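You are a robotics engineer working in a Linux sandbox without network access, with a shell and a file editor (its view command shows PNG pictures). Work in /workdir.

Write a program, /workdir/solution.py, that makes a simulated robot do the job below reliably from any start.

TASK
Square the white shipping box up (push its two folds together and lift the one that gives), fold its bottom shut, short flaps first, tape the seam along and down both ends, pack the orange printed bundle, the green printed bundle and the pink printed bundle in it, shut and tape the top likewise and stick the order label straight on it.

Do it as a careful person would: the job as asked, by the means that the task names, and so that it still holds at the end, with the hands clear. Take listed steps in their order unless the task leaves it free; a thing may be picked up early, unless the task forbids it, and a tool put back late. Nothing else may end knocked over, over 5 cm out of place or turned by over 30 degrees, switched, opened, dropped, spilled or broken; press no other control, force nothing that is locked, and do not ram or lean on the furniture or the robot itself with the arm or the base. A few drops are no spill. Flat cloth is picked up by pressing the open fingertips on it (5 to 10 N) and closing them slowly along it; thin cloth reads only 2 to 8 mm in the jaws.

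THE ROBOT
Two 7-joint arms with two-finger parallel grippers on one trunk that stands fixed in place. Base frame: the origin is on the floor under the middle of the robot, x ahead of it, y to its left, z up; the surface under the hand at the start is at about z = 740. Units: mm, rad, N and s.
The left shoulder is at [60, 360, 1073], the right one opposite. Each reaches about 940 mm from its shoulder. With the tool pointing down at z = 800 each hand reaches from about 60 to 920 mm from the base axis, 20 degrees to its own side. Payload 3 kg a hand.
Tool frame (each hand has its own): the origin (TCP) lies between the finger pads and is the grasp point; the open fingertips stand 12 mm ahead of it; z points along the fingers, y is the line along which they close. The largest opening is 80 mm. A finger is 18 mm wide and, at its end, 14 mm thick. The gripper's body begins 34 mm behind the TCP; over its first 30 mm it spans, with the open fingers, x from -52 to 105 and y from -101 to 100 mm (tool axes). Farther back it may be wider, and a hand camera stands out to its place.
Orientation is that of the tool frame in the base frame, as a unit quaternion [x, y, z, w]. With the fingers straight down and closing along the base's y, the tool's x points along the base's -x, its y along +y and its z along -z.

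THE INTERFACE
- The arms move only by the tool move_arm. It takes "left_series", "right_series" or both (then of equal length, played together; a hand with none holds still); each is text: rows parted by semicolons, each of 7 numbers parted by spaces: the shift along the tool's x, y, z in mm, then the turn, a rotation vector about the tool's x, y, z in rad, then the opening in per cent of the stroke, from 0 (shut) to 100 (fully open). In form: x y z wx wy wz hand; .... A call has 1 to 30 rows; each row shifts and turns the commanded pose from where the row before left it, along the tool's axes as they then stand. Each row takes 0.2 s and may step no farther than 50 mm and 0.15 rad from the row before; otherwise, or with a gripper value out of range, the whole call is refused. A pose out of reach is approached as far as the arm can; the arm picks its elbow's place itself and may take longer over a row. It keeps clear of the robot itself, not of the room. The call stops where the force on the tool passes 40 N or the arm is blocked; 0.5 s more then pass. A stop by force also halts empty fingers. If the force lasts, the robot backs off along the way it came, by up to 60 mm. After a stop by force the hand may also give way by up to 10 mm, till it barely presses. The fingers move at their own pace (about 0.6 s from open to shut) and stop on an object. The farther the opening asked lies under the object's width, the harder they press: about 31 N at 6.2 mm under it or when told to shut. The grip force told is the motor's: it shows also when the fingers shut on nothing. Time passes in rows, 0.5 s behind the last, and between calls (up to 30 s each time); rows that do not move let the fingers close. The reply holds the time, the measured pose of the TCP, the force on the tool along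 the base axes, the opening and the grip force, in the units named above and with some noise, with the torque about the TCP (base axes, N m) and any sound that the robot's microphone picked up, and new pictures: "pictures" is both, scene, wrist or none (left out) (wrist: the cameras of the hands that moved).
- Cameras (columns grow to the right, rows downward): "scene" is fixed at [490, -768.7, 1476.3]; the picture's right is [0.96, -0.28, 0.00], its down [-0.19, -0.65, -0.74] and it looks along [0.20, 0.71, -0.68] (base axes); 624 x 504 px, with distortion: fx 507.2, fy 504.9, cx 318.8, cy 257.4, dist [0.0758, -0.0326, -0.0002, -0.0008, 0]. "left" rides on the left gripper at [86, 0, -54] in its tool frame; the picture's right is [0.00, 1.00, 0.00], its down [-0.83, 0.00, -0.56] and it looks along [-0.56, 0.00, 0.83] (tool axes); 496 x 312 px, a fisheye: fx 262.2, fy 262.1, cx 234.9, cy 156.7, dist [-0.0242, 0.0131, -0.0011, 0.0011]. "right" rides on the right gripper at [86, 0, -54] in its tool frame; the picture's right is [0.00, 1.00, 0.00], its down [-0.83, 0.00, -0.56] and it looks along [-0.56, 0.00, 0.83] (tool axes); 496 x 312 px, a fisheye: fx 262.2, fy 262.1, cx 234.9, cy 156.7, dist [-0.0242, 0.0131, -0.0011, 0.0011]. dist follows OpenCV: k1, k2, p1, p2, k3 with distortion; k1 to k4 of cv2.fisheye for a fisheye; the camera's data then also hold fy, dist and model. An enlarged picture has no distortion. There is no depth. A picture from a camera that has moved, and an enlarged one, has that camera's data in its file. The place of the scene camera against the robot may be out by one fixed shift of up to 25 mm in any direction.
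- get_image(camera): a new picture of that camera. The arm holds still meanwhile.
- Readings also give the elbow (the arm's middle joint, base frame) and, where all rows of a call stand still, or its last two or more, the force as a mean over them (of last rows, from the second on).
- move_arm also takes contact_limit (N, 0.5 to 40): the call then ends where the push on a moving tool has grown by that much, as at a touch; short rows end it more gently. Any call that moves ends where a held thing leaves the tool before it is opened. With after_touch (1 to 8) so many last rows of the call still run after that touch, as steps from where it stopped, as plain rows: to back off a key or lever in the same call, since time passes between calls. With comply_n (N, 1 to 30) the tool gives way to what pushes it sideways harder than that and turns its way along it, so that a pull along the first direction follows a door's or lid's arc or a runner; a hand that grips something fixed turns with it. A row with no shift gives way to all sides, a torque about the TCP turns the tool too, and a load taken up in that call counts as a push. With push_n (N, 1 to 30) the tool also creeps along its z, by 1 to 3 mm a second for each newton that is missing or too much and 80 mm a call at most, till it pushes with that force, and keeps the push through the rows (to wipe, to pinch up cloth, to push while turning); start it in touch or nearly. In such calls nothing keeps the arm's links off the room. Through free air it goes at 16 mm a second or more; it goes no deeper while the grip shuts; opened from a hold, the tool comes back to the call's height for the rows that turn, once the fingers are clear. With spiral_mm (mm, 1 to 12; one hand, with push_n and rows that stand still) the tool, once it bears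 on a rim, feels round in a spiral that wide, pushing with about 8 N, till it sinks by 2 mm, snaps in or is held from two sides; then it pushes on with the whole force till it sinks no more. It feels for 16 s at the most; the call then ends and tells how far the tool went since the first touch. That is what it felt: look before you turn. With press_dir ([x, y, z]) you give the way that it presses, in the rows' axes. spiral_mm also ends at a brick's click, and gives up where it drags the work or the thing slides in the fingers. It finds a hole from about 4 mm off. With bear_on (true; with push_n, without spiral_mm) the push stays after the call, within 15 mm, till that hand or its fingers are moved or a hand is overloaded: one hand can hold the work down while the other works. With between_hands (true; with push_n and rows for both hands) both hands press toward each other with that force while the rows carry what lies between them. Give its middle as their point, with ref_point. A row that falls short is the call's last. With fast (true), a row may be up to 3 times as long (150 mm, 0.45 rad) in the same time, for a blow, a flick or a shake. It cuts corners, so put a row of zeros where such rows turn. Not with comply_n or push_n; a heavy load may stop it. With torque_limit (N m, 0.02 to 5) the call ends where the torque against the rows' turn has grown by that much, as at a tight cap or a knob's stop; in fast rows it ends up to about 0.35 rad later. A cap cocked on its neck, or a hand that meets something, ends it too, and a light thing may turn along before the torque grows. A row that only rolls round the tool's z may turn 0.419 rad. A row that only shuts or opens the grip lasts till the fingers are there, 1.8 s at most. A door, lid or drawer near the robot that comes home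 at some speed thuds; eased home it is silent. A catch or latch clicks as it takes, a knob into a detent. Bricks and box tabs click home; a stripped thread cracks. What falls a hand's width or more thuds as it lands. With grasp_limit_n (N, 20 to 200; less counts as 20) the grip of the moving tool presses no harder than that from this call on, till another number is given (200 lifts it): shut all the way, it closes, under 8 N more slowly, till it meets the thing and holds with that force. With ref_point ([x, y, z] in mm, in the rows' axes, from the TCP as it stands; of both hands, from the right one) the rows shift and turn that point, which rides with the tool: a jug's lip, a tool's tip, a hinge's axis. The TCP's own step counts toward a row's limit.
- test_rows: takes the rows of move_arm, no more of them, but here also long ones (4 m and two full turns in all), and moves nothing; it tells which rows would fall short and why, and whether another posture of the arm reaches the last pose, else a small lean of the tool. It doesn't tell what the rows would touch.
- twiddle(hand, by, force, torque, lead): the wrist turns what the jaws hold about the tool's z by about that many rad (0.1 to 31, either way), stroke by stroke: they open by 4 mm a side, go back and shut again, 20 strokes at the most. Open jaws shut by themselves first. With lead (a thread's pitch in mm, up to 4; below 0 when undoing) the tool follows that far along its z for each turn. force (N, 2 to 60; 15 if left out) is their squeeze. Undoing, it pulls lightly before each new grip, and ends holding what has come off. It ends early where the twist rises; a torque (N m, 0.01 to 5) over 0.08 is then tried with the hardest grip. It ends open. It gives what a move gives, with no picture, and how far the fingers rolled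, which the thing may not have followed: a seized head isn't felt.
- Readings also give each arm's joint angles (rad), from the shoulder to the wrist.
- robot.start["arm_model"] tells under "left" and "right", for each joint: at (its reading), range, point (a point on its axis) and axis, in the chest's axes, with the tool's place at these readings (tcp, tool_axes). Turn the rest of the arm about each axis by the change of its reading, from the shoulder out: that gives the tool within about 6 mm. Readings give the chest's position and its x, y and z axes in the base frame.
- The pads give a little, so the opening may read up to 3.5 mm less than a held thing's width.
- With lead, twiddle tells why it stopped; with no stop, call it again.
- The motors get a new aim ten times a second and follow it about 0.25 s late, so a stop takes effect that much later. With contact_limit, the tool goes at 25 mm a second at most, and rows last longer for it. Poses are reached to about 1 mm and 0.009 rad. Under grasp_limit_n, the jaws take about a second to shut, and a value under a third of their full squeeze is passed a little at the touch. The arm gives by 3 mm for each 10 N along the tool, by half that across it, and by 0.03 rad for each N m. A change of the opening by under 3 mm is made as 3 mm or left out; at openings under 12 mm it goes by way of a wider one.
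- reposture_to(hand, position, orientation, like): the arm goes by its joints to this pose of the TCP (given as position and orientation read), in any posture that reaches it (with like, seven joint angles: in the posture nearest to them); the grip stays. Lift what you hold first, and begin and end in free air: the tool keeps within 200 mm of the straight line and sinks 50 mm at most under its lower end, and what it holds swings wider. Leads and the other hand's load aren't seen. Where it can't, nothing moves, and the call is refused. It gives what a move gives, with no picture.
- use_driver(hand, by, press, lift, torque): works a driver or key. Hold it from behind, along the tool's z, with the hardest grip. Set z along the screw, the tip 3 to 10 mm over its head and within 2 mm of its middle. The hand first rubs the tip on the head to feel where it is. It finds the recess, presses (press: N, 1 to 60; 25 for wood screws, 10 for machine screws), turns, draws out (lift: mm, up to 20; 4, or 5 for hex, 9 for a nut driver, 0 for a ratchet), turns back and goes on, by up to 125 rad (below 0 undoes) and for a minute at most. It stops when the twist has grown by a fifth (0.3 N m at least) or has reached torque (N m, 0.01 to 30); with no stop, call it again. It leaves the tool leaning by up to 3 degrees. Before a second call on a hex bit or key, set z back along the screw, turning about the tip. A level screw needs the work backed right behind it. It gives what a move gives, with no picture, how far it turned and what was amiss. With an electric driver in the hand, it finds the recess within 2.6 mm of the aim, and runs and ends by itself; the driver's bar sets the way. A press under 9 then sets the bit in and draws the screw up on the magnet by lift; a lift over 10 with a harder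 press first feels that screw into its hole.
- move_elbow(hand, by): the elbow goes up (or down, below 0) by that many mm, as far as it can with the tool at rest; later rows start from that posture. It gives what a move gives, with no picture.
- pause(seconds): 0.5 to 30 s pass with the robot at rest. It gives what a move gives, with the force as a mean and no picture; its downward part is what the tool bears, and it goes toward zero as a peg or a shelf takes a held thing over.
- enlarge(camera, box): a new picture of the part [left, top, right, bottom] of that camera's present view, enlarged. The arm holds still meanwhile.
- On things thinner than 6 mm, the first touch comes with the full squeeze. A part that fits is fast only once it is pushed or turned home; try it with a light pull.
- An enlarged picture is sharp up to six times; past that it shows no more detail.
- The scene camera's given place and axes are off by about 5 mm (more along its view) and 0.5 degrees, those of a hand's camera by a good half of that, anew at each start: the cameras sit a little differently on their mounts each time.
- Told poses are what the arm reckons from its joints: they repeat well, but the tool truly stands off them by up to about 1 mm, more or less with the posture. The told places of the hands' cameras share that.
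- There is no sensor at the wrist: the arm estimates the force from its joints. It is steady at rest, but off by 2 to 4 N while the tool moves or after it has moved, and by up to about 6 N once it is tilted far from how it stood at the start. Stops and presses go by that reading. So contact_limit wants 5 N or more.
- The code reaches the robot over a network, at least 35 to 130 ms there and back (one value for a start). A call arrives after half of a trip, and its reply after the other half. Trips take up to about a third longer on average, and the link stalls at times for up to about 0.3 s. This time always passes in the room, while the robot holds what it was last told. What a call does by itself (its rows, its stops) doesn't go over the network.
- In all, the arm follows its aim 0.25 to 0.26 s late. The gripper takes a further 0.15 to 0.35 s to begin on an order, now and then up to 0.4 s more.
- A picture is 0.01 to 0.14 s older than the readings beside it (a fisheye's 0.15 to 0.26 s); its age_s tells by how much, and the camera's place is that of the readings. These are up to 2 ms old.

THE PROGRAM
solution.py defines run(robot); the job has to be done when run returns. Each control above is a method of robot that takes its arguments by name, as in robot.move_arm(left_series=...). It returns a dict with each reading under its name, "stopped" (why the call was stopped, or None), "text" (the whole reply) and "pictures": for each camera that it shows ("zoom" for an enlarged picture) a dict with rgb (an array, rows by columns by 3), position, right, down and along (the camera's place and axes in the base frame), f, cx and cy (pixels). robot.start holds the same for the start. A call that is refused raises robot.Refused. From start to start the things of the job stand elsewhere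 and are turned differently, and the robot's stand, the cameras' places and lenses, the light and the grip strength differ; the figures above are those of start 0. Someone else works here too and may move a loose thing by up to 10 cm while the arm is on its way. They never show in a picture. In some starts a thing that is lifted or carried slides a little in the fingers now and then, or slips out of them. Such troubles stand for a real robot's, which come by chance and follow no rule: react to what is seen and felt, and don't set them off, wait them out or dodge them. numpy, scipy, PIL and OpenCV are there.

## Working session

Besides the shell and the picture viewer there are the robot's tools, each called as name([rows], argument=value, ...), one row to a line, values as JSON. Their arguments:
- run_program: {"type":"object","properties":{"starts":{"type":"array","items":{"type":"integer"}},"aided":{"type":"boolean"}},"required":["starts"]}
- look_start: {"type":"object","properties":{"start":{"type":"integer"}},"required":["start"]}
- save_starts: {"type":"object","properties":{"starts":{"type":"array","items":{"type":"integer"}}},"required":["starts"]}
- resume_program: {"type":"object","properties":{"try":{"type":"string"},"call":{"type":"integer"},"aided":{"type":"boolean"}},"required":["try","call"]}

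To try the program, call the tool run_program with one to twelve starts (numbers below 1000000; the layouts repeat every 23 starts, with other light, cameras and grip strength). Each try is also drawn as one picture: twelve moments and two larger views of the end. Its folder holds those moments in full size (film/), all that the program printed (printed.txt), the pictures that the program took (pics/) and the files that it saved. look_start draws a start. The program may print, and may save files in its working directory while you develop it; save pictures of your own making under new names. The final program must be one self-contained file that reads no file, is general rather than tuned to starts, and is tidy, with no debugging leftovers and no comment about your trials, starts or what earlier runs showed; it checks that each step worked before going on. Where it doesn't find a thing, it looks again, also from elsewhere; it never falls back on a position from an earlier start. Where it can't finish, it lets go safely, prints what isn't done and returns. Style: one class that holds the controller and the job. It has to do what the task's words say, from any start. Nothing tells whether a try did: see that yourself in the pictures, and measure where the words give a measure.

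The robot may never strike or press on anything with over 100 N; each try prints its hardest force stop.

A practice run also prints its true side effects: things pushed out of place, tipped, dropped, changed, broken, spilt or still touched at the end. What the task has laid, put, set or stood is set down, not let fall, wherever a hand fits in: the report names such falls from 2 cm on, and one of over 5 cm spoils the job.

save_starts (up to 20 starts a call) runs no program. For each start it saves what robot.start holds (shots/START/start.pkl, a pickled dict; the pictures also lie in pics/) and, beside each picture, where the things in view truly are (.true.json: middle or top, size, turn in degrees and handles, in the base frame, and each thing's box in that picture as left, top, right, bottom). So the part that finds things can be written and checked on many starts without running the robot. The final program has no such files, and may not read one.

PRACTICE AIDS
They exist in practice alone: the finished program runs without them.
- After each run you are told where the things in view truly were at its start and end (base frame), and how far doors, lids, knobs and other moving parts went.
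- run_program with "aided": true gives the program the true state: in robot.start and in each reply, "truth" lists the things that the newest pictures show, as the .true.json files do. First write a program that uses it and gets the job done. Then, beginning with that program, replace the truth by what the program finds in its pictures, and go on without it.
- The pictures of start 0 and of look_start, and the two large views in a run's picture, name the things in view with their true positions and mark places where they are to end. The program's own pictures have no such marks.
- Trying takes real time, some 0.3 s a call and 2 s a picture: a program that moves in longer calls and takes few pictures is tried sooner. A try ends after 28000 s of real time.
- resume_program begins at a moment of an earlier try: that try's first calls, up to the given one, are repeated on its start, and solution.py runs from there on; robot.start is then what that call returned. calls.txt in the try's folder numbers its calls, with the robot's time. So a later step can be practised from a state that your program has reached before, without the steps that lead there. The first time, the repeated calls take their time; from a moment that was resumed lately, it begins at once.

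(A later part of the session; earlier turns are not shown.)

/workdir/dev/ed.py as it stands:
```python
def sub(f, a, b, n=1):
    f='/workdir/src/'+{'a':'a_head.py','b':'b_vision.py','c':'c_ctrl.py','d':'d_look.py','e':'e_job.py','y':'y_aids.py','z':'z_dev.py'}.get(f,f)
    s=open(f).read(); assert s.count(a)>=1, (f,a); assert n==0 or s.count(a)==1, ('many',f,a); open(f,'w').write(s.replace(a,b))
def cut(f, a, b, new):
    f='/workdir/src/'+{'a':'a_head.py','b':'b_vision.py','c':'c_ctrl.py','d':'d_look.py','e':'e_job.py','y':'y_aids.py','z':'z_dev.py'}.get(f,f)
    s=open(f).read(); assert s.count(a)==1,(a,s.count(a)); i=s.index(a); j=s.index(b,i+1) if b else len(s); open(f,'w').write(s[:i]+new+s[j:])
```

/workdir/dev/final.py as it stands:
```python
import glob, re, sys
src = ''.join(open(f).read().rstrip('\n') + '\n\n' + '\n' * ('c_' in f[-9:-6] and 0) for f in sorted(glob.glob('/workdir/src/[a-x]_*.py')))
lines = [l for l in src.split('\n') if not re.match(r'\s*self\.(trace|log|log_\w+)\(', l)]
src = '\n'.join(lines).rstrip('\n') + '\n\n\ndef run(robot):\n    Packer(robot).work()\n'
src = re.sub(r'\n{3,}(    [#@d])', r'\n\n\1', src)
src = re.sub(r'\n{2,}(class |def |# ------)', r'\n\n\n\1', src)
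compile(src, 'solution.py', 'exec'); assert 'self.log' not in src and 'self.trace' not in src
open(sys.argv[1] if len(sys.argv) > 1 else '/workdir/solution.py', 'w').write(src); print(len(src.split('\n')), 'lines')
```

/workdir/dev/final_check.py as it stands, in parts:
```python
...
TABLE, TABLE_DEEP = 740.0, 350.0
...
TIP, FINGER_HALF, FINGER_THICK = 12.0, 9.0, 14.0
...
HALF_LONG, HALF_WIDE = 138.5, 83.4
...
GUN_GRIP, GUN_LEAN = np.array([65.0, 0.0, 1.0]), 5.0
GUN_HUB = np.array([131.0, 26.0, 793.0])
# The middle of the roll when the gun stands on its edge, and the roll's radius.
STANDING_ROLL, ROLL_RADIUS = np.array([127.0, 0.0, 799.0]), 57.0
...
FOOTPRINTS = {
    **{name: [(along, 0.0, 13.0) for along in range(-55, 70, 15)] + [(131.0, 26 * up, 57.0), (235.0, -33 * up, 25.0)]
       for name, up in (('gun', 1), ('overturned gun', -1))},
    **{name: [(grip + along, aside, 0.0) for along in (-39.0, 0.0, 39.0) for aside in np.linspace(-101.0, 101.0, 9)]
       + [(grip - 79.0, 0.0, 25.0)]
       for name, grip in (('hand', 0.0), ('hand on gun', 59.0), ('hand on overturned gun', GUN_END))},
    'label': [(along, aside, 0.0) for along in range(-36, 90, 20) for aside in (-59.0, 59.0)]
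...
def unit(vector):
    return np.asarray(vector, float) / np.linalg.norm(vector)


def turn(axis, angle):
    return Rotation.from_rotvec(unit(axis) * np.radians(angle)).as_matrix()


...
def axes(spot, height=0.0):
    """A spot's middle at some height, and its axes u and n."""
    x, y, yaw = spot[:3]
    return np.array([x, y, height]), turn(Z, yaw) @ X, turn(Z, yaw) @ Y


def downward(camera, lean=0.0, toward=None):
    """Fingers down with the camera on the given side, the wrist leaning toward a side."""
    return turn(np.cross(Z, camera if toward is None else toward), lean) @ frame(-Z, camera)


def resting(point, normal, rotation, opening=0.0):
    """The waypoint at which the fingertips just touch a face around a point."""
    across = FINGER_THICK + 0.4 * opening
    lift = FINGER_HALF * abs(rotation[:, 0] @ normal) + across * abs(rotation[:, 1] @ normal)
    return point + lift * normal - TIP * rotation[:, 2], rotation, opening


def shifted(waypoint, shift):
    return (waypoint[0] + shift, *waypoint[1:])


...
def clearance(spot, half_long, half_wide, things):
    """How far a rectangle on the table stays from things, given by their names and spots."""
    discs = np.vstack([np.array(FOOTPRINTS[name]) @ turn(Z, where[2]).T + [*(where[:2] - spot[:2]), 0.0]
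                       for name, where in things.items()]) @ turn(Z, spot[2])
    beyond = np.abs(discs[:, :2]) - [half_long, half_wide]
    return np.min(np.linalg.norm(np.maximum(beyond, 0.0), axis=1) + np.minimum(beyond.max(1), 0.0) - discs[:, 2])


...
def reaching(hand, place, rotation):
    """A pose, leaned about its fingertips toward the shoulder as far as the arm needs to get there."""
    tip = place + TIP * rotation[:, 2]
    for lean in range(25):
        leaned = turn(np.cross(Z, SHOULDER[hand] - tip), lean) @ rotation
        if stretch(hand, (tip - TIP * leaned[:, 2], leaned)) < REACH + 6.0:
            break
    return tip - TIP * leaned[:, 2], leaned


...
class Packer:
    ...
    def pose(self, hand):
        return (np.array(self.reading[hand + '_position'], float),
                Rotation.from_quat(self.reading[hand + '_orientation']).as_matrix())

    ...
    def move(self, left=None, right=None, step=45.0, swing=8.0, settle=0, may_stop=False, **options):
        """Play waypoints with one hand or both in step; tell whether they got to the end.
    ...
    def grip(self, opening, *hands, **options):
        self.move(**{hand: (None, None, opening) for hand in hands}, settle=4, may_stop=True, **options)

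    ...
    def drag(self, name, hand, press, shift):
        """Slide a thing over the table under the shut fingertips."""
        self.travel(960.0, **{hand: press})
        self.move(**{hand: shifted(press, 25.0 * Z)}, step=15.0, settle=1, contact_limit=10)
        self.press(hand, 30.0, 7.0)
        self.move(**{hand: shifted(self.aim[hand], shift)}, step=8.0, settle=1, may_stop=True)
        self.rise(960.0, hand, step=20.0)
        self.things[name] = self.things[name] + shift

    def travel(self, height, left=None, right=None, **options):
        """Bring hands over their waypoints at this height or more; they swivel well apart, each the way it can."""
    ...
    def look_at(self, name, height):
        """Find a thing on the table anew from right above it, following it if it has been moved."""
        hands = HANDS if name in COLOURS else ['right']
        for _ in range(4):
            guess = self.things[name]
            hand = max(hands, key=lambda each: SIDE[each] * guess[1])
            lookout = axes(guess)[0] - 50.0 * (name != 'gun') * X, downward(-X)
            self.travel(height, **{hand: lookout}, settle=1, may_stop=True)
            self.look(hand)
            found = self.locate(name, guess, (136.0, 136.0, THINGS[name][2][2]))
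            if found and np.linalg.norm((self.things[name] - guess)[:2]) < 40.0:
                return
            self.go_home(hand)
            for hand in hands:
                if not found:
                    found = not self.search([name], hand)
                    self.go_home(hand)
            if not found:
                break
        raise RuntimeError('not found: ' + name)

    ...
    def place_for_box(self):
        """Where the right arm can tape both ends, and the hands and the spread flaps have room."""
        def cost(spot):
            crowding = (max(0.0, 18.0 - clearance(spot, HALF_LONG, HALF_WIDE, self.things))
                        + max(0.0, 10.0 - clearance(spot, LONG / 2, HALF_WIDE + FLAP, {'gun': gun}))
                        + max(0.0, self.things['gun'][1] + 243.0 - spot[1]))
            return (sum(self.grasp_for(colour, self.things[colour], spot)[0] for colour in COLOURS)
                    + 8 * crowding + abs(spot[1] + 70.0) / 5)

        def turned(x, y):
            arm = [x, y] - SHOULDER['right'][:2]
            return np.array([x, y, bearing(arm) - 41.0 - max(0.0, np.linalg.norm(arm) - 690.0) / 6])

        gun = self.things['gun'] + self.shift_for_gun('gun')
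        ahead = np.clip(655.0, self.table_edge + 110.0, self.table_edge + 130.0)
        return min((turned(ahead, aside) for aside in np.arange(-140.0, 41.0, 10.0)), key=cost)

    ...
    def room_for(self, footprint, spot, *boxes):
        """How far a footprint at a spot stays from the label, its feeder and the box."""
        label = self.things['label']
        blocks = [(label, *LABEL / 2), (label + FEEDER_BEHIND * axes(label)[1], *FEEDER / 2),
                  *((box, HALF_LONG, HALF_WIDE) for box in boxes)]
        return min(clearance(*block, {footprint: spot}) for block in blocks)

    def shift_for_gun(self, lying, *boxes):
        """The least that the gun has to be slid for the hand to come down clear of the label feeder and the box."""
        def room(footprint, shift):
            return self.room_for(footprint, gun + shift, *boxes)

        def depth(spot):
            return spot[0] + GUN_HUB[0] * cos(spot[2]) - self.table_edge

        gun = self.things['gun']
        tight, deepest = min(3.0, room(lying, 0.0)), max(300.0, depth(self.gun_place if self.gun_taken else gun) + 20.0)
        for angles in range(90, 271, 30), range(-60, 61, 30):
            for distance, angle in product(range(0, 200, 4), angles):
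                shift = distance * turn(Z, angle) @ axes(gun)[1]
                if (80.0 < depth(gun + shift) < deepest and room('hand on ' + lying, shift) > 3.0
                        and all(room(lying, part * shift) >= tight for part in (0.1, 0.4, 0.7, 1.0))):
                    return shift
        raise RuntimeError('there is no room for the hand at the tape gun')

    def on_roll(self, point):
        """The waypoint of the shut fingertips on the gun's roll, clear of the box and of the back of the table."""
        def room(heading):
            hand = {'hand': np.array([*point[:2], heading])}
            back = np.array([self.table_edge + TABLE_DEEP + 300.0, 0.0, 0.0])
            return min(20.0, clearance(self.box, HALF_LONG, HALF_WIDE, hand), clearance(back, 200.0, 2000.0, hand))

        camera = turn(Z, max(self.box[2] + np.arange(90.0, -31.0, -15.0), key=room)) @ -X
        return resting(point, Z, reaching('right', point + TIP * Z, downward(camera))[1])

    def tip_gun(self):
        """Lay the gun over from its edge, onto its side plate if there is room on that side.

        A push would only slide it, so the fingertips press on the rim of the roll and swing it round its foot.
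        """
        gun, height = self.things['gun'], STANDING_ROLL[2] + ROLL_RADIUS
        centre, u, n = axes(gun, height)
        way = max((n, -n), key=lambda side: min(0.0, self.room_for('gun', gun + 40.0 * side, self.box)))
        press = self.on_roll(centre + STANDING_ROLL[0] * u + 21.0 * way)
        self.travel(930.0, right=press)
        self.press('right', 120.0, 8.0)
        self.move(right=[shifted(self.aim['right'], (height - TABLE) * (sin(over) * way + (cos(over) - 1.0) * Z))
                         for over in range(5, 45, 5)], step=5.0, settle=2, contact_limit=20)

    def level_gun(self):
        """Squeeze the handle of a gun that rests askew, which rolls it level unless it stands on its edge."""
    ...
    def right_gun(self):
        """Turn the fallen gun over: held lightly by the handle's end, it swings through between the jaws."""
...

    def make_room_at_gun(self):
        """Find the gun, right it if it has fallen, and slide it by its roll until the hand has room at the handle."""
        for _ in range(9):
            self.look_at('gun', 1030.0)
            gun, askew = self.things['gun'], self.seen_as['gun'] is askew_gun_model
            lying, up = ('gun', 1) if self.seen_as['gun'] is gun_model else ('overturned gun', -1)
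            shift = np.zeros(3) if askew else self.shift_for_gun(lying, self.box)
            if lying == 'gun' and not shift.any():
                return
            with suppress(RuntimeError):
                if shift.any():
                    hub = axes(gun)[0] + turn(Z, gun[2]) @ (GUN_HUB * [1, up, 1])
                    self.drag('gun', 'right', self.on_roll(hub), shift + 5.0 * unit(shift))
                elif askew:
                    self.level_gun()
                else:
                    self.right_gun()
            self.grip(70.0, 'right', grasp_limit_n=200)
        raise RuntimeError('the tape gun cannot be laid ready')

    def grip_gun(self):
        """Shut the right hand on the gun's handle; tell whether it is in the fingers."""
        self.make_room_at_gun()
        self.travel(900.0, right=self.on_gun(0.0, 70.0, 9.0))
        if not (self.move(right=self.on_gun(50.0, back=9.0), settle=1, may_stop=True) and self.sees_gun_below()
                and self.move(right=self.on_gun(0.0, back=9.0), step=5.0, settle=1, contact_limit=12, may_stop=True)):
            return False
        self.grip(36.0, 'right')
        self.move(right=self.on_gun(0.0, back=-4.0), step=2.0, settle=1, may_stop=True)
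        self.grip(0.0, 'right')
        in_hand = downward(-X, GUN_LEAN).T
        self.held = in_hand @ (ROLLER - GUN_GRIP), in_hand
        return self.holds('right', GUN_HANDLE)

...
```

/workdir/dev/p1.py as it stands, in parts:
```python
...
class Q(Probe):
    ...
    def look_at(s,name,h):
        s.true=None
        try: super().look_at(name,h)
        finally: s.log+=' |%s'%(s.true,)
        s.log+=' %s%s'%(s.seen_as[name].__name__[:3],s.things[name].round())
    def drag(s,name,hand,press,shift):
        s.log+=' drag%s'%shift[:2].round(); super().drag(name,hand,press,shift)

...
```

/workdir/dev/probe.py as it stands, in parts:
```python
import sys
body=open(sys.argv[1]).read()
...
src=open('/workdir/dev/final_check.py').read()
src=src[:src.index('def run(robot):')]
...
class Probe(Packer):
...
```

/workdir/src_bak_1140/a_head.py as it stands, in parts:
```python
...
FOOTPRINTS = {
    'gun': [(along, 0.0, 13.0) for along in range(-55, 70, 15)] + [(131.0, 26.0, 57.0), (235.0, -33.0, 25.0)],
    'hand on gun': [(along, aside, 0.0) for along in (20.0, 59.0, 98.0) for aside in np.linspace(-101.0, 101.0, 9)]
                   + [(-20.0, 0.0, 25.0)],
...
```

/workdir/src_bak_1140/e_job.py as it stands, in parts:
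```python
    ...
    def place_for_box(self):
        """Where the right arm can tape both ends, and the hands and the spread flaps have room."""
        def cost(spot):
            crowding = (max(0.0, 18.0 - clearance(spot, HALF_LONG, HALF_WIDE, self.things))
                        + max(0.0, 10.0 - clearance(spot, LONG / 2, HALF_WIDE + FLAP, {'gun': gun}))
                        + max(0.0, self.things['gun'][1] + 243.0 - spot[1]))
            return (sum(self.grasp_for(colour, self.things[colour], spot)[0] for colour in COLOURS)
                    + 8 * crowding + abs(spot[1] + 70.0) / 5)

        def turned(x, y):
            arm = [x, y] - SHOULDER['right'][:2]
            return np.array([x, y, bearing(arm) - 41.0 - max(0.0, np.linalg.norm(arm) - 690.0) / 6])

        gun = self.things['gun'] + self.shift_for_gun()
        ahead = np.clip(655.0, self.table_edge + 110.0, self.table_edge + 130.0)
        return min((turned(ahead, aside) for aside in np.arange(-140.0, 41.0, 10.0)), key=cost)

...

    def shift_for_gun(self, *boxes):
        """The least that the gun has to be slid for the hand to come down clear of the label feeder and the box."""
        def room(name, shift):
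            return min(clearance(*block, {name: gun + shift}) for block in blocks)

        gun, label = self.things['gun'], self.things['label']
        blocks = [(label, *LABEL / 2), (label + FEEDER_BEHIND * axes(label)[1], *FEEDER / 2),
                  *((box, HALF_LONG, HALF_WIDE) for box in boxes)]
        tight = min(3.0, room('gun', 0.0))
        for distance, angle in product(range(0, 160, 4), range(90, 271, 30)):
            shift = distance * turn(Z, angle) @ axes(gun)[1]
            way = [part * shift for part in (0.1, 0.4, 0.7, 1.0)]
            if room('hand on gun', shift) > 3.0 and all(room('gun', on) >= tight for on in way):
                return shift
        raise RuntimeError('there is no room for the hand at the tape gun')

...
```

View /workdir/runs/138_start227/film.png

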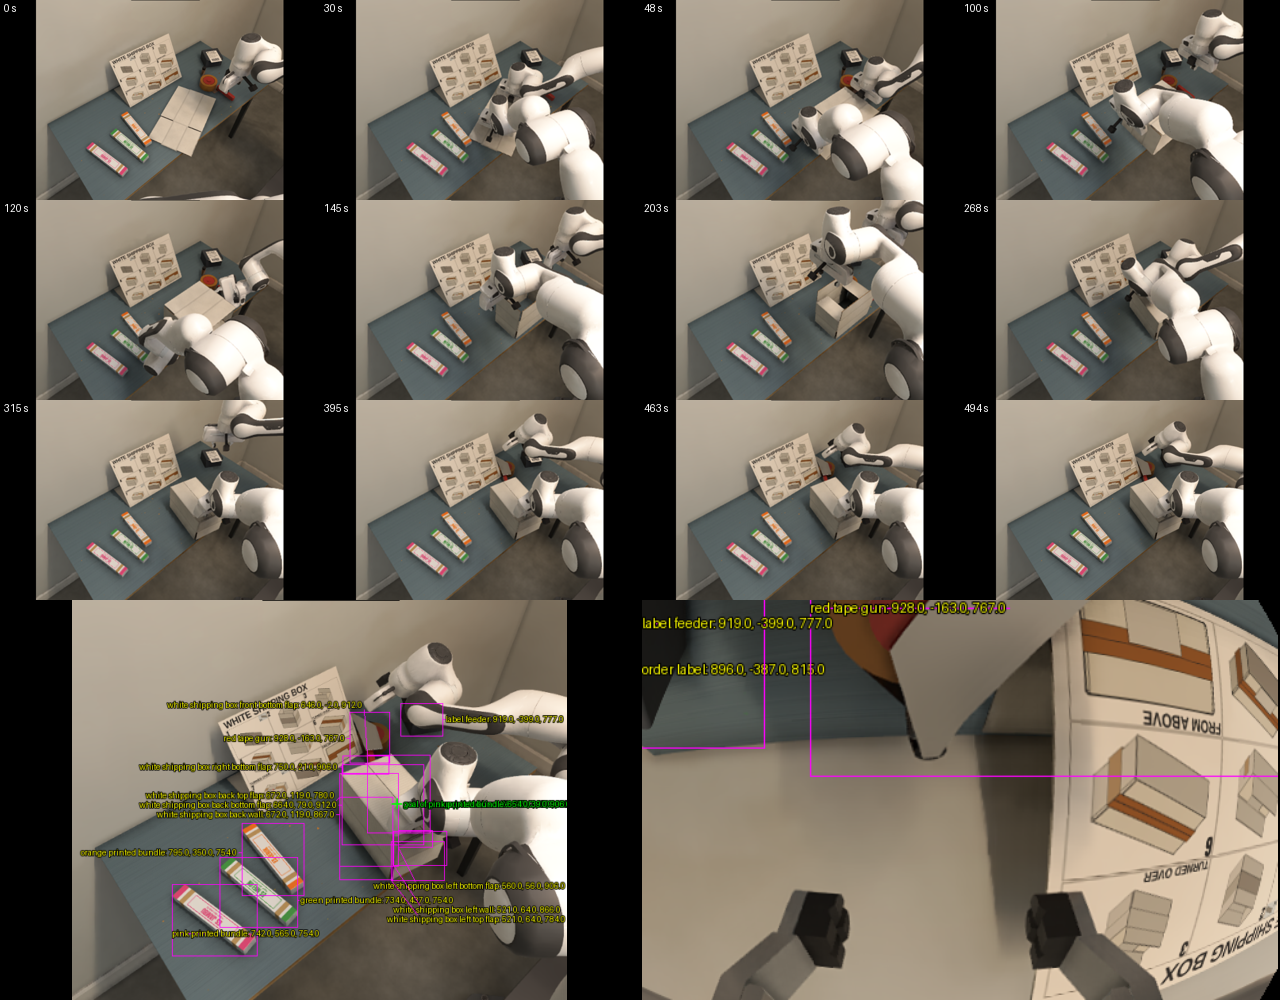

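```bash
cd /workdir/dev; cat > tmp_e.py <<'E'
from ed import *
sub('a',"for lean in range(25):","for lean in range(40):")
sub('d',"""            lookout = axes(guess)[0] - 50.0 * (name != 'gun') * X, downward(-X)
""","""            centre, u, _ = axes(guess)
            over = np.minimum(centre + 80.0 * (u - X), 790.0) if name == 'gun' else centre - 50.0 * X
            lookout = over, downward(-X)
""")
cut('e','    def shift_for_gun(self, lying, *boxes):','    def on_roll(self, point):','''    def shift_for_gun(self, lying, *boxes):
        """The least that the gun has to be slid for the hand to come down clear of the label feeder and the box.

        A fallen gun must also come out of the back of the table; if no short slide will do, it goes toward its place.
        """
        def room(footprint, shift):
            return self.room_for(footprint, gun + shift, *boxes)

        def roll(spot):
            return axes(spot)[0] + GUN_HUB[0] * axes(spot)[1]

        gun = self.things['gun']
        place = roll(self.gun_place if self.gun_taken else gun)
        tight, deepest = min(3.0, room(lying, 0.0)), max(self.table_edge + 300.0, place[0] + 20.0)
        for distance, angle in product(range(0, 160, 4), range(90, 271, 30)):
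            shift = distance * turn(Z, angle) @ axes(gun)[1]
            if (self.table_edge + 80.0 < roll(gun + shift)[0] < deepest and room('hand on ' + lying, shift) > 3.0
                    and all(room(lying, part * shift) >= tight for part in (0.1, 0.4, 0.7, 1.0))):
                return shift
        if np.linalg.norm(place - roll(gun)) < 20.0:
            raise RuntimeError('there is no room for the hand at the tape gun')
        return 0.7 * (place - roll(gun))

''')
E
python3 tmp_e.py; python3 probe.py p1.py
```

```text
(no output)
```

resume_program(try="135_start220", call=123, aided=true)

```text
start 220: the program ran to its end; ended at 636 s after 115 calls; force stops 0; side effects: order box back bottom is still touched; order box front bottom is still touched; picture: runs/140_start220/film.png
truly, at the start (base frame, mm): white shipping box middle [703.0, 20.0, 742.0], turned -90.0 degrees; orange printed bundle middle [728.0, 215.0, 754.0], turned 1.0 degrees; white shipping box inside top [663.0, 20.0, 823.0], turned -90.0 degrees; green printed bundle middle [734.0, 290.0, 754.0], turned -1.0 degrees; pink printed bundle middle [751.0, 448.0, 754.0], turned 126.0 degrees; order label middle [773.0, -515.0, 815.0], turned -90.0 degrees; white shipping box back bottom flap middle [617.0, -140.0, 751.0], turned to 0.0 degrees (shut 90.0, open 0.0); white shipping box back wall middle [703.0, -140.0, 751.0], turned to 178.0 degrees (shut 90.0, open 0.0); white shipping box back top flap middle [789.0, -140.0, 751.0], turned to 0.0 degrees (shut 90.0, open 0.0); white shipping box front bottom flap middle [617.0, 20.0, 742.0], turned to 0.0 degrees (shut 90.0, open 0.0); white shipping box left bottom flap middle [621.0, 75.0, 748.0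], turned to 0.0 degrees (shut 90.0, open 0.0); white shipping box left wall middle [703.0, 75.0, 748.0], turned to 2.0 degrees (shut 90.0, open 0.0); white shipping box front top flap middle [789.0, 20.0, 742.0], turned to 0.0 degrees (shut 90.0, open 0.0); red tape gun middle [742.0, -376.0, 769.0], turned 2.0 degrees; white shipping box left top flap middle [785.0, 75.0, 748.0], turned to 0.0 degrees (shut 90.0, open 0.0)
truly, at the end (base frame, mm): white shipping box middle [635.0, -151.0, 866.0], turned -13.0 degrees; orange printed bundle middle [728.0, 215.0, 754.0], turned 1.0 degrees; white shipping box inside top [653.0, -71.0, 906.0], turned -13.0 degrees; green printed bundle middle [734.0, 290.0, 754.0], turned -1.0 degrees; pink printed bundle middle [751.0, 448.0, 754.0], turned 126.0 degrees; order label middle [773.0, -515.0, 815.0], turned -90.0 degrees; white shipping box left bottom flap middle [562.0, -52.0, 907.0], turned to 92.2 degrees (shut 90.0, open 0.0); white shipping box left wall middle [523.0, -41.0, 866.0], turned to 87.6 degrees (shut 90.0, open 0.0); white shipping box front bottom flap middle [643.0, -114.0, 926.0], turned to 70.4 degrees (shut 90.0, open 0.0); white shipping box back bottom flap middle [669.0, -31.0, 925.0], turned to 70.8 degrees (shut 90.0, open 0.0); white shipping box back wall middle [678.0, 7.0, 866.0], turned to 92.4 degrees (shut 90.0, open 0.0); white shipping box left top flap middle [523.0, -41.0, 784.0], turned to 0.0 degrees (shut 90.0, open 0.0); red tape gun middle [771.0, -297.0, 767.0], turned -92.0 degrees; white shipping box right bottom flap middle [751.0, -92.0, 905.0], turned to 94.8 degrees (shut 90.0, open 0.0); white shipping box front top flap middle [635.0, -151.0, 780.0], turned to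 0.5 degrees (shut 90.0, open 0.0); white shipping box back top flap middle [678.0, 7.0, 780.0], turned to -0.2 degrees (shut 90.0, open 0.0)
truly, parts that move: white shipping box back bottom flap turns from 90 (shut) to 0 (open) degrees: 0 at the start, 0 to 90.4 on the way, 70.8 at the end; white shipping box back wall turns from 90 (shut) to 0 (open) degrees: 178 at the start, 92.4 to 178 on the way, 92.4 at the end; white shipping box back top flap turns from 90 (shut) to 0 (open) degrees: 0 at the start, -1.1 to 0 on the way, -0.2 at the end; white shipping box front bottom flap turns from 90 (shut) to 0 (open) degrees: 0 at the start, 0 to 90.3 on the way, 70.4 at the end; white shipping box left bottom flap turns from 90 (shut) to 0 (open) degrees: 0 at the start, 0 to 92.4 on the way, 92.2 at the end; white shipping box left wall turns from 90 (shut) to 0 (open) degrees: 2 at the start, 2 to 87.6 on the way, 87.6 at the end; white shipping box front top flap turns from 90 (shut) to 0 (open) degrees: 0 at the start, -1 to 0.6 on the way, 0.5 at the end; white shipping box left top flap turns from 90 (shut) to 0 (open) degrees: 0 at the start, 0 to 0 on the way, 0 at the end
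ERR the tape gun cannot be laid ready
 |None ove[ 920. -220.  -85.] drag[-124.  -11.] |None ove[ 878. -224.  -94.] drag[-80.  -8.] |None ove[ 796. -219.  -76.] drag[-52. -15.] |None ove[ 794. -220.  -78.] drag[-47. -13.] |None ove[ 794. -221.  -80.] drag[-44. -12.] |None ove[ 792. -214.  -84.] drag[-36. -17.] |None ove[ 788. -216.  -83.] drag[-35. -16.] |None ove[ 790. -215.  -87.] drag[-29. -16.] |None ove[ 786. -211.  -87.] drag[-26. -19.]
1  [ 741. -363.  960.] w56.4 [ 0.3 -0.5 -0.4] [-0.2  0.5  0.3  1.6 -0.2  1.  -1.3]  [([771.0, -297.0, 767.0], -92.0, 176, [727.0, 808.0])]
```

resume_program(try="135_start227", call=142, aided=true)

```text
start 227: the program ran to its end; ended at 502 s after 57 calls; force stops 0; side effects: order box back bottom is still touched; order box front bottom is still touched; picture: runs/141_start227/film.png
truly, at the start (base frame, mm): white shipping box middle [650.0, 159.0, 742.0], turned -66.0 degrees; orange printed bundle middle [795.0, 350.0, 754.0], turned -2.0 degrees; white shipping box inside top [614.0, 143.0, 823.0], turned -66.0 degrees; green printed bundle middle [734.0, 437.0, 754.0], turned 10.0 degrees; pink printed bundle middle [742.0, 565.0, 754.0], turned 14.0 degrees; order label middle [896.0, -387.0, 815.0], turned -117.0 degrees; white shipping box back bottom flap middle [638.0, -22.0, 751.0], turned to 0.0 degrees (shut 90.0, open 0.0); white shipping box back wall middle [716.0, 14.0, 751.0], turned to 178.0 degrees (shut 90.0, open 0.0); red tape gun middle [733.0, -215.0, 769.0], turned -3.0 degrees; white shipping box front bottom flap middle [572.0, 123.0, 742.0], turned to 0.0 degrees (shut 90.0, open 0.0); white shipping box left bottom flap middle [552.0, 175.0, 748.0], turned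 to 0.0 degrees (shut 90.0, open 0.0); white shipping box back top flap middle [795.0, 49.0, 751.0], turned to 0.0 degrees (shut 90.0, open 0.0); white shipping box left wall middle [627.0, 209.0, 748.0], turned to 2.0 degrees (shut 90.0, open 0.0); white shipping box front top flap middle [729.0, 195.0, 742.0], turned to 0.0 degrees (shut 90.0, open 0.0); white shipping box left top flap middle [702.0, 243.0, 748.0], turned to 0.0 degrees (shut 90.0, open 0.0)
truly, at the end (base frame, mm): white shipping box middle [638.0, -42.0, 867.0], turned -11.0 degrees; orange printed bundle middle [795.0, 350.0, 754.0], turned -2.0 degrees; white shipping box inside top [654.0, 39.0, 906.0], turned -11.0 degrees; green printed bundle middle [734.0, 437.0, 754.0], turned 10.0 degrees; pink printed bundle middle [742.0, 565.0, 754.0], turned 14.0 degrees; order label middle [896.0, -387.0, 815.0], turned -117.0 degrees; white shipping box left bottom flap middle [560.0, 56.0, 906.0], turned to 93.1 degrees (shut 90.0, open 0.0); white shipping box left wall middle [521.0, 64.0, 866.0], turned to 89.0 degrees (shut 90.0, open 0.0); red tape gun middle [928.0, -163.0, 767.0], turned -31.0 degrees; white shipping box front bottom flap middle [646.0, -2.0, 912.0], turned to 90.4 degrees (shut 90.0, open 0.0); white shipping box back bottom flap middle [664.0, 79.0, 912.0], turned to 90.4 degrees (shut 90.0, open 0.0); white shipping box left top flap middle [521.0, 64.0, 784.0], turned to 0.0 degrees (shut 90.0, open 0.0); white shipping box back wall middle [672.0, 119.0, 867.0], turned to 91.0 degrees (shut 90.0, open 0.0); white shipping box back top flap middle [672.0, 119.0, 780.0], turned to 0.3 degrees (shut 90.0, open 0.0); white shipping box right bottom flap middle [750.0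, 21.0, 906.0], turned to 92.9 degrees (shut 90.0, open 0.0); label feeder middle [919.0, -399.0, 777.0], turned -117.0 degrees
truly, parts that move: white shipping box back bottom flap turns from 90 (shut) to 0 (open) degrees: 0 at the start, 0 to 90.4 on the way, 90.4 at the end; white shipping box back wall turns from 90 (shut) to 0 (open) degrees: 178 at the start, 91 to 178 on the way, 91 at the end; white shipping box front bottom flap turns from 90 (shut) to 0 (open) degrees: 0 at the start, 0 to 90.4 on the way, 90.4 at the end; white shipping box left bottom flap turns from 90 (shut) to 0 (open) degrees: 0 at the start, 0 to 93.2 on the way, 93.1 at the end; white shipping box back top flap turns from 90 (shut) to 0 (open) degrees: 0 at the start, 0 to 0.3 on the way, 0.3 at the end; white shipping box left wall turns from 90 (shut) to 0 (open) degrees: 2 at the start, 2 to 89 on the way, 89 at the end; white shipping box front top flap turns from 90 (shut) to 0 (open) degrees: 0 at the start, 0 to 1.4 on the way, 1.1 at the end; white shipping box left top flap turns from 90 (shut) to 0 (open) degrees: 0 at the start, 0 to 0 on the way, 0 at the end
ERR the tape gun cannot be laid ready
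 |([928.0, -163.0, 767.0], -31.0, 176) ove[ 856. -109.  -28.] drag[-147.  -47.] |None ove[ 854. -107.  -29.] drag[-146.  -48.] |None ove[ 854. -108.  -28.] drag[-146.  -48.] |None ove[ 853. -107.  -29.] drag[-145.  -48.] |None ove[ 856. -109.  -28.] drag[-147.  -47.] |None ove[ 848. -105.  -28.] drag[-142.  -49.] |None ove[ 855. -107.  -29.] drag[-146.  -47.] |None ove[ 856. -109.  -28.] drag[-147.  -47.] |None ove[ 855. -108.  -28.] drag[-147.  -47.]
1  [ 949. -195.  883.] w55.7 [-0.2 -1.   0. ] [ 0.2  1.4 -0.   0.5  0.   0.6  0.1]  [([928.0, -163.0, 767.0], -31.0, 176, [727.0, 808.0])]
```

resume_program(try="135_start224", call=165, aided=true)

```text
start 224: the program ran to its end; ended at 696 s after 52 calls; force stops 0; side effects: order box back bottom is still touched; order box front bottom is still touched; picture: runs/142_start224/film.png
truly, at the start (base frame, mm): white shipping box middle [679.0, -3.0, 742.0], turned -85.0 degrees; orange printed bundle middle [758.0, 202.0, 754.0], turned -1.0 degrees; white shipping box inside top [640.0, -6.0, 823.0], turned -85.0 degrees; green printed bundle middle [782.0, 281.0, 754.0], turned -2.0 degrees; pink printed bundle middle [839.0, 389.0, 754.0], turned -16.0 degrees; order label middle [785.0, -551.0, 815.0], turned -85.0 degrees; white shipping box back bottom flap middle [606.0, -169.0, 751.0], turned to 0.0 degrees (shut 90.0, open 0.0); white shipping box front bottom flap middle [593.0, -10.0, 742.0], turned to 0.0 degrees (shut 90.0, open 0.0); white shipping box back wall middle [692.0, -162.0, 751.0], turned to 178.0 degrees (shut 90.0, open 0.0); white shipping box left bottom flap middle [593.0, 46.0, 748.0], turned to 0.0 degrees (shut 90.0, open 0.0); white shipping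 box left wall middle [675.0, 52.0, 748.0], turned to 2.0 degrees (shut 90.0, open 0.0); white shipping box back top flap middle [778.0, -155.0, 751.0], turned to 0.0 degrees (shut 90.0, open 0.0); white shipping box left top flap middle [757.0, 59.0, 748.0], turned to 0.0 degrees (shut 90.0, open 0.0); white shipping box front top flap middle [765.0, 4.0, 742.0], turned to 0.0 degrees (shut 90.0, open 0.0)
truly, at the end (base frame, mm): white shipping box middle [667.0, -149.0, 866.0], turned -15.0 degrees; orange printed bundle middle [758.0, 202.0, 754.0], turned -1.0 degrees; white shipping box inside top [688.0, -70.0, 906.0], turned -15.0 degrees; green printed bundle middle [782.0, 281.0, 754.0], turned -2.0 degrees; pink printed bundle middle [839.0, 389.0, 754.0], turned -16.0 degrees; order label middle [785.0, -551.0, 815.0], turned -85.0 degrees; white shipping box left bottom flap middle [597.0, -46.0, 907.0], turned to 92.0 degrees (shut 90.0, open 0.0); white shipping box left wall middle [559.0, -35.0, 866.0], turned to 88.1 degrees (shut 90.0, open 0.0); white shipping box front bottom flap middle [677.0, -110.0, 912.0], turned to 90.4 degrees (shut 90.0, open 0.0); white shipping box back bottom flap middle [704.0, -31.0, 912.0], turned to 90.4 degrees (shut 90.0, open 0.0); white shipping box left top flap middle [559.0, -35.0, 784.0], turned to 0.0 degrees (shut 90.0, open 0.0); white shipping box back wall middle [714.0, 8.0, 866.0], turned to 91.9 degrees (shut 90.0, open 0.0); white shipping box front top flap middle [667.0, -148.0, 780.0], turned to 1.0 degrees (shut 90.0, open 0.0); white shipping box back top flap middle [714.0, 7.0, 780.0], turned to 0.7 degrees (shut 90.0, open 0.0); white shipping box right bottom flap middle [784.0, -95.0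, 905.0], turned to 94.7 degrees (shut 90.0, open 0.0); white shipping box right wall middle [823.0, -106.0, 866.0], turned to 88.1 degrees (shut 90.0, open 0.0)
truly, parts that move: white shipping box back bottom flap turns from 90 (shut) to 0 (open) degrees: 0 at the start, 0 to 90.4 on the way, 90.4 at the end; white shipping box front bottom flap turns from 90 (shut) to 0 (open) degrees: 0 at the start, 0 to 90.4 on the way, 90.4 at the end; white shipping box back wall turns from 90 (shut) to 0 (open) degrees: 178 at the start, 91.9 to 178 on the way, 91.9 at the end; white shipping box left bottom flap turns from 90 (shut) to 0 (open) degrees: 0 at the start, 0 to 92.1 on the way, 92 at the end; white shipping box left wall turns from 90 (shut) to 0 (open) degrees: 2 at the start, 2 to 88.1 on the way, 88.1 at the end; white shipping box back top flap turns from 90 (shut) to 0 (open) degrees: 0 at the start, 0 to 0.9 on the way, 0.7 at the end; white shipping box left top flap turns from 90 (shut) to 0 (open) degrees: 0 at the start, 0 to 0 on the way, 0 at the end; white shipping box front top flap turns from 90 (shut) to 0 (open) degrees: 0 at the start, 0 to 1.8 on the way, 1 at the end
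ERR not found: gun
 |([940.0, -133.0, 767.0], -65.0, 176)
1  [ 520. -300. 1130.] w56.0 [ 1.6 -0.3 -1.4] [ 0.  -0.3  0.1  2.2  0.   1.2  0.1]  [([940.0, -133.0, 767.0], -65.0, 176, [727.0, 808.0])]
```

```bash
cd /workdir/dev; cp -r ../src ../src_bak_1255; cat > tmp_e.py <<'E'
from ed import *
sub('d',"80.0 * (u - X), 790.0)","80.0 * (u - X), 850.0)")
sub('c',"self.move(**{hand: shifted(self.aim[hand], shift)}, step=8.0, settle=1, may_stop=True)","self.move(**{hand: shifted(self.aim[hand], shift)}, step=6.0, settle=1, push_n=8, may_stop=True)\n        self.aim[hand] = self.pose(hand)[0], self.aim[hand][1]")
cut('e','    def shift_for_gun(self, lying, *boxes):','    def on_roll(self, point):','''    def shift_for_gun(self, *boxes):
        """The least that the gun has to be slid for the hand to come down clear of the label feeder and the box."""
        def room(footprint, shift):
            return self.room_for(footprint, gun + shift, *boxes)

        gun = self.things['gun']
        tight = min(3.0, room('gun', 0.0))
        for distance, angle in product(range(0, 160, 4), range(90, 271, 30)):
            shift = distance * turn(Z, angle) @ axes(gun)[1]
            way = [part * shift for part in (0.1, 0.4, 0.7, 1.0)]
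            if room('hand on gun', shift) > 3.0 and all(room('gun', on) >= tight for on in way):
                return shift
        raise RuntimeError('there is no room for the hand at the tape gun')

''')
sub('e',"self.shift_for_gun('gun')","self.shift_for_gun()")
cut('e','    def on_roll(self, point):','    def tip_gun(self):','''    def on_top(self, point):
        """The waypoint of the shut fingertips on a point of the gun, and the room that the hand has there.

        The hand is turned to keep clear of the box and of the back of the table.
        """
        def room(heading):
            hand = {'hand': np.array([*point[:2], heading])}
            back = np.array([self.table_edge + TABLE_DEEP + 300.0, 0.0, 0.0])
            return min(20.0, clearance(self.box, HALF_LONG, HALF_WIDE, hand), clearance(back, 200.0, 2000.0, hand))

        heading = max(self.box[2] + np.arange(90.0, -31.0, -15.0), key=room)
        rotation = reaching('right', point + TIP * Z + 20.0 * X, downward(turn(Z, heading) @ -X))[1]
        return resting(point, Z, rotation), room(heading)

    def slide_gun_home(self, up):
        """Slide the fallen gun toward its place, by the end that is farther from there and has room for the hand."""
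        def ends_at(spot):
            return [axes(spot)[0] + turn(Z, spot[2]) @ end for end in (GUN_HUB * [1, up, 1], GUN_TAIL)]

        ways = [(*self.on_top(end), goal - end) for end, goal in zip(*map(ends_at, (self.things['gun'], self.gun_place)))]
        press, _, shift = max(ways, key=lambda way: 20.0 * min(0.0, way[1]) + np.linalg.norm(way[2]))
        self.drag('gun', 'right', press, shift * min(1.0, 150.0 / np.linalg.norm(shift)))

''')
sub('e',"press = self.on_roll(centre + STANDING_ROLL[0] * u + 21.0 * way)\n        self.travel(930.0, right=press)","self.travel(930.0, right=self.on_top(centre + STANDING_ROLL[0] * u + 21.0 * way)[0])")
sub('a',"GUN_HUB = np.array([131.0, 26.0, 793.0])","GUN_HUB, GUN_TAIL = np.array([131.0, 26.0, 793.0]), np.array([0.0, 0.0, 786.0])")
cut('e','    def make_room_at_gun(self):','    def grip_gun(self):','''    def make_room_at_gun(self):
        """Find the gun, right it if it has fallen, and slide it until the hand has room at the handle."""
        for _ in range(12):
            self.look_at('gun', 1030.0)
            gun, way = self.things['gun'], self.seen_as['gun']
            up = 1 if way is gun_model else -1
            room = self.room_for('hand on gun' if up > 0 else 'hand on gun end', gun, self.box)
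            off = np.abs(gun - self.gun_place)
            astray = self.gun_taken and np.any(off > [40.0, 40.0, 20.0]) and (room < 3.0 or gun[0] > self.table_edge + 250.0)
            if way is gun_model and room > 3.0 and not astray:
                return
            with suppress(RuntimeError):
                if way is askew_gun_model:
                    self.level_gun()
                elif astray:
                    self.slide_gun_home(up)
                elif way is overturned_gun_model:
                    self.right_gun()
                else:
                    shift, hub = self.shift_for_gun(self.box), axes(gun)[0] + turn(Z, gun[2]) @ GUN_HUB
                    self.drag('gun', 'right', self.on_top(hub)[0], shift + 5.0 * unit(shift))
            self.grip(70.0, 'right', grasp_limit_n=200)
        raise RuntimeError('the tape gun cannot be laid ready')

''')
cut('a',"""    **{name: [(along, 0.0, 13.0)""","""    **{name: [(grip + along""","""    'gun': [(along, 0.0, 13.0) for along in range(-55, 70, 15)] + [(131.0, 26.0, 57.0), (235.0, -33.0, 25.0)],
""")
sub('a',"'hand on overturned gun'","'hand on gun end'")
E
python3 tmp_e.py; python3 probe.py p1.py
```

```text
(no output)
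```

resume_program(try="135_start220", call=123, aided=true)

```text
start 220: the program ran to its end; ended at 778 s after 166 calls; force stops 0; side effects: order box back bottom is still touched; order box front bottom is still touched; tape gun is still touched; picture: runs/143_start220/film.png
truly, at the start (base frame, mm): white shipping box middle [703.0, 20.0, 742.0], turned -90.0 degrees; orange printed bundle middle [728.0, 215.0, 754.0], turned 1.0 degrees; white shipping box inside top [663.0, 20.0, 823.0], turned -90.0 degrees; green printed bundle middle [734.0, 290.0, 754.0], turned -1.0 degrees; pink printed bundle middle [751.0, 448.0, 754.0], turned 126.0 degrees; order label middle [773.0, -515.0, 815.0], turned -90.0 degrees; white shipping box back bottom flap middle [617.0, -140.0, 751.0], turned to 0.0 degrees (shut 90.0, open 0.0); white shipping box back wall middle [703.0, -140.0, 751.0], turned to 178.0 degrees (shut 90.0, open 0.0); white shipping box back top flap middle [789.0, -140.0, 751.0], turned to 0.0 degrees (shut 90.0, open 0.0); white shipping box front bottom flap middle [617.0, 20.0, 742.0], turned to 0.0 degrees (shut 90.0, open 0.0); white shipping box left bottom flap middle [621.0, 75.0, 748.0], turned to 0.0 degrees (shut 90.0, open 0.0); white shipping box left wall middle [703.0, 75.0, 748.0], turned to 2.0 degrees (shut 90.0, open 0.0); white shipping box front top flap middle [789.0, 20.0, 742.0], turned to 0.0 degrees (shut 90.0, open 0.0); red tape gun middle [742.0, -376.0, 769.0], turned 2.0 degrees; white shipping box left top flap middle [785.0, 75.0, 748.0], turned to 0.0 degrees (shut 90.0, open 0.0)
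truly, at the end (base frame, mm): white shipping box middle [471.0, -115.0, 866.0], turned -55.0 degrees; orange printed bundle middle [728.0, 215.0, 754.0], turned 1.0 degrees; white shipping box inside top [537.0, -68.0, 906.0], turned -55.0 degrees; green printed bundle middle [734.0, 290.0, 754.0], turned -1.0 degrees; pink printed bundle middle [751.0, 448.0, 754.0], turned 126.0 degrees; order label middle [773.0, -515.0, 815.0], turned -90.0 degrees; white shipping box back bottom flap middle [577.0, -48.0, 928.0], turned to 67.6 degrees (shut 90.0, open 0.0); red tape gun middle [719.0, -349.0, 769.0], turned 5.0 degrees; white shipping box front bottom flap middle [503.0, -92.0, 921.0], turned to 77.0 degrees (shut 90.0, open 0.0); white shipping box left bottom flap middle [483.0, 7.0, 907.0], turned to 92.2 degrees (shut 90.0, open 0.0); white shipping box back wall middle [608.0, -27.0, 867.0], turned to 92.4 degrees (shut 90.0, open 0.0); white shipping box left wall middle [461.0, 41.0, 866.0], turned to 87.6 degrees (shut 90.0, open 0.0); white shipping box right wall middle [618.0, -183.0, 867.0], turned to 87.6 degrees (shut 90.0, open 0.0); white shipping box back top flap middle [608.0, -27.0, 780.0], turned to 0.1 degrees (shut 90.0, open 0.0); label feeder middle [799.0, -515.0, 777.0], turned -90.0 degrees; white shipping box front top flap middle [471.0, -115.0, 780.0], turned to -0.1 degrees (shut 90.0, open 0.0)
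truly, parts that move: white shipping box back bottom flap turns from 90 (shut) to 0 (open) degrees: 0 at the start, 0 to 90.4 on the way, 67.6 at the end; white shipping box back wall turns from 90 (shut) to 0 (open) degrees: 178 at the start, 91.2 to 178 on the way, 92.4 at the end; white shipping box back top flap turns from 90 (shut) to 0 (open) degrees: 0 at the start, -2.8 to 3.5 on the way, 0.1 at the end; white shipping box front bottom flap turns from 90 (shut) to 0 (open) degrees: 0 at the start, 0 to 90.6 on the way, 77 at the end; white shipping box left bottom flap turns from 90 (shut) to 0 (open) degrees: 0 at the start, 0 to 102.4 on the way, 92.2 at the end; white shipping box left wall turns from 90 (shut) to 0 (open) degrees: 2 at the start, 2 to 88.8 on the way, 87.6 at the end; white shipping box front top flap turns from 90 (shut) to 0 (open) degrees: 0 at the start, -1 to 6.6 on the way, -0.1 at the end; white shipping box left top flap turns from 90 (shut) to 0 (open) degrees: 0 at the start, 0 to 0 on the way, 0 at the end
True
 |None ove[ 922. -216.  -87.] drag[-132.  -71.] [STOP row 7 e commanded pose is now the measured one ['drag:594']] |None ove[ 923. -215.  -87.] drag[-132.  -71.] [STOP row 6 e commanded pose is now the measured one ['drag:594']] |None ove[ 924. -215.  -87.] drag[-132.  -71.] [STOP row 6 e commanded pose is now the measured one ['drag:594']] |None ove[ 923. -216.  -87.] drag[-132.  -71.] [STOP row 6 e commanded pose is now the measured one ['drag:594']] |None ove[ 922. -217.  -87.] drag[-133.  -70.] [STOP row 5 e commanded pose is now the measured one ['drag:594']] |None ove[ 923. -217.  -87.] drag[-133.  -70.] [STOP row 7 e commanded pose is now the measured one ['drag:594']] |None ove[ 922. -218.  -87.] drag[-133.  -70.]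 |None ove[ 922. -217.  -87.] drag[-132.  -70.] |None ove[ 799. -292.  -48.] drag[-136.  -64.] |None ove[ 657. -360.   -6.] |None gun[ 634. -381.    5.] drag[-12.   6.] 
1  [ 694. -369.  771.] w21.9 [-1.5  1.  -0.3] [ 0.2  0.7 -0.2  1.9  0.3  0.5 -0.3]  [([719.0, -349.0, 769.0], 5.0, 0, [740.0, 798.0])]
```

resume_program(try="135_start227", call=142, aided=true)

```text
start 227: the program ran to its end; ended at 654 s after 112 calls; force stops 1, the hardest at 40 N; side effects: tape gun is still touched; picture: runs/144_start227/film.png
truly, at the start (base frame, mm): white shipping box middle [650.0, 159.0, 742.0], turned -66.0 degrees; orange printed bundle middle [795.0, 350.0, 754.0], turned -2.0 degrees; white shipping box inside top [614.0, 143.0, 823.0], turned -66.0 degrees; green printed bundle middle [734.0, 437.0, 754.0], turned 10.0 degrees; pink printed bundle middle [742.0, 565.0, 754.0], turned 14.0 degrees; order label middle [896.0, -387.0, 815.0], turned -117.0 degrees; white shipping box back bottom flap middle [638.0, -22.0, 751.0], turned to 0.0 degrees (shut 90.0, open 0.0); white shipping box back wall middle [716.0, 14.0, 751.0], turned to 178.0 degrees (shut 90.0, open 0.0); red tape gun middle [733.0, -215.0, 769.0], turned -3.0 degrees; white shipping box front bottom flap middle [572.0, 123.0, 742.0], turned to 0.0 degrees (shut 90.0, open 0.0); white shipping box left bottom flap middle [552.0, 175.0, 748.0], turned to 0.0 degrees (shut 90.0, open 0.0); white shipping box back top flap middle [795.0, 49.0, 751.0], turned to 0.0 degrees (shut 90.0, open 0.0); white shipping box left wall middle [627.0, 209.0, 748.0], turned to 2.0 degrees (shut 90.0, open 0.0); white shipping box front top flap middle [729.0, 195.0, 742.0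], turned to 0.0 degrees (shut 90.0, open 0.0); white shipping box left top flap middle [702.0, 243.0, 748.0], turned to 0.0 degrees (shut 90.0, open 0.0)
truly, at the end (base frame, mm): white shipping box middle [466.0, -17.0, 2.0], turned -98.0 degrees; orange printed bundle middle [795.0, 350.0, 754.0], turned -2.0 degrees; white shipping box inside top [427.0, -12.0, 83.0], turned -98.0 degrees; green printed bundle middle [734.0, 437.0, 754.0], turned 10.0 degrees; pink printed bundle middle [742.0, 565.0, 754.0], turned 14.0 degrees; order label middle [896.0, -387.0, 815.0], turned -117.0 degrees; red tape gun middle [736.0, -224.0, 769.0], turned -1.0 degrees; label feeder middle [919.0, -399.0, 777.0], turned -117.0 degrees
truly, parts that move: white shipping box back bottom flap turns from 90 (shut) to 0 (open) degrees: 0 at the start, 0 to 90.7 on the way, 59.5 at the end; white shipping box back wall turns from 90 (shut) to 0 (open) degrees: 178 at the start, 89 to 178 on the way, 90.1 at the end; white shipping box front bottom flap turns from 90 (shut) to 0 (open) degrees: 0 at the start, 0 to 90.5 on the way, 53.2 at the end; white shipping box left bottom flap turns from 90 (shut) to 0 (open) degrees: 0 at the start, 0 to 98 on the way, 93.1 at the end; white shipping box back top flap turns from 90 (shut) to 0 (open) degrees: 0 at the start, -15.9 to 1.7 on the way, -6.6 at the end; white shipping box left wall turns from 90 (shut) to 0 (open) degrees: 2 at the start, 2 to 91 on the way, 89.9 at the end; white shipping box front top flap turns from 90 (shut) to 0 (open) degrees: 0 at the start, 0 to 9.5 on the way, 5.8 at the end; white shipping box left top flap turns from 90 (shut) to 0 (open) degrees: 0 at the start, 0 to 0 on the way, 0 at the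 end
True
 |([928.0, -163.0, 767.0], -31.0, 176) ove[ 855. -108.  -29.] drag[-131.  -73.] [STOP row 5 e commanded pose is now the measured one ['rise:581']] |None ove[ 851. -103.  -30.] drag[-129.  -76.] [STOP row 9 e commanded pose is now the measured one ['drag:594']] |([928.0, -163.0, 767.0], -31.0, 176) ove[ 852. -106.  -29.] drag[-130.  -75.] [STOP row 8 e commanded pose is now the measured one ['drag:594']] |None ove[ 854. -108.  -29.] drag[-131.  -73.] [STOP row 10e commanded pose is now the measured one ['drag:594']] |None ove[ 854. -107.  -29.] drag[-131.  -73.] [STOP row 9 e commanded pose is now the measured one ['drag:594']] |None ove[ 856. -108.  -29.] drag[-131.  -73.] [STOP row 19e commanded pose is now the measured one ['drag:594']] |None ove[ 782. -143.  -16.] drag[-129.  -77.] |None ove[ 661. -212.    2.] |([736.0, -222.0, 769.0], -1.0, 0) gun[ 638. -240.   -1.]
1  [ 707. -241.  770.] w22.0 [-0.1 -0.1  2.1] [ 0.3  0.8 -0.1  1.8  0.1  0.5  0.2] thud [([736.0, -224.0, 769.0], -1.0, 0, [740.0, 798.0])]
```

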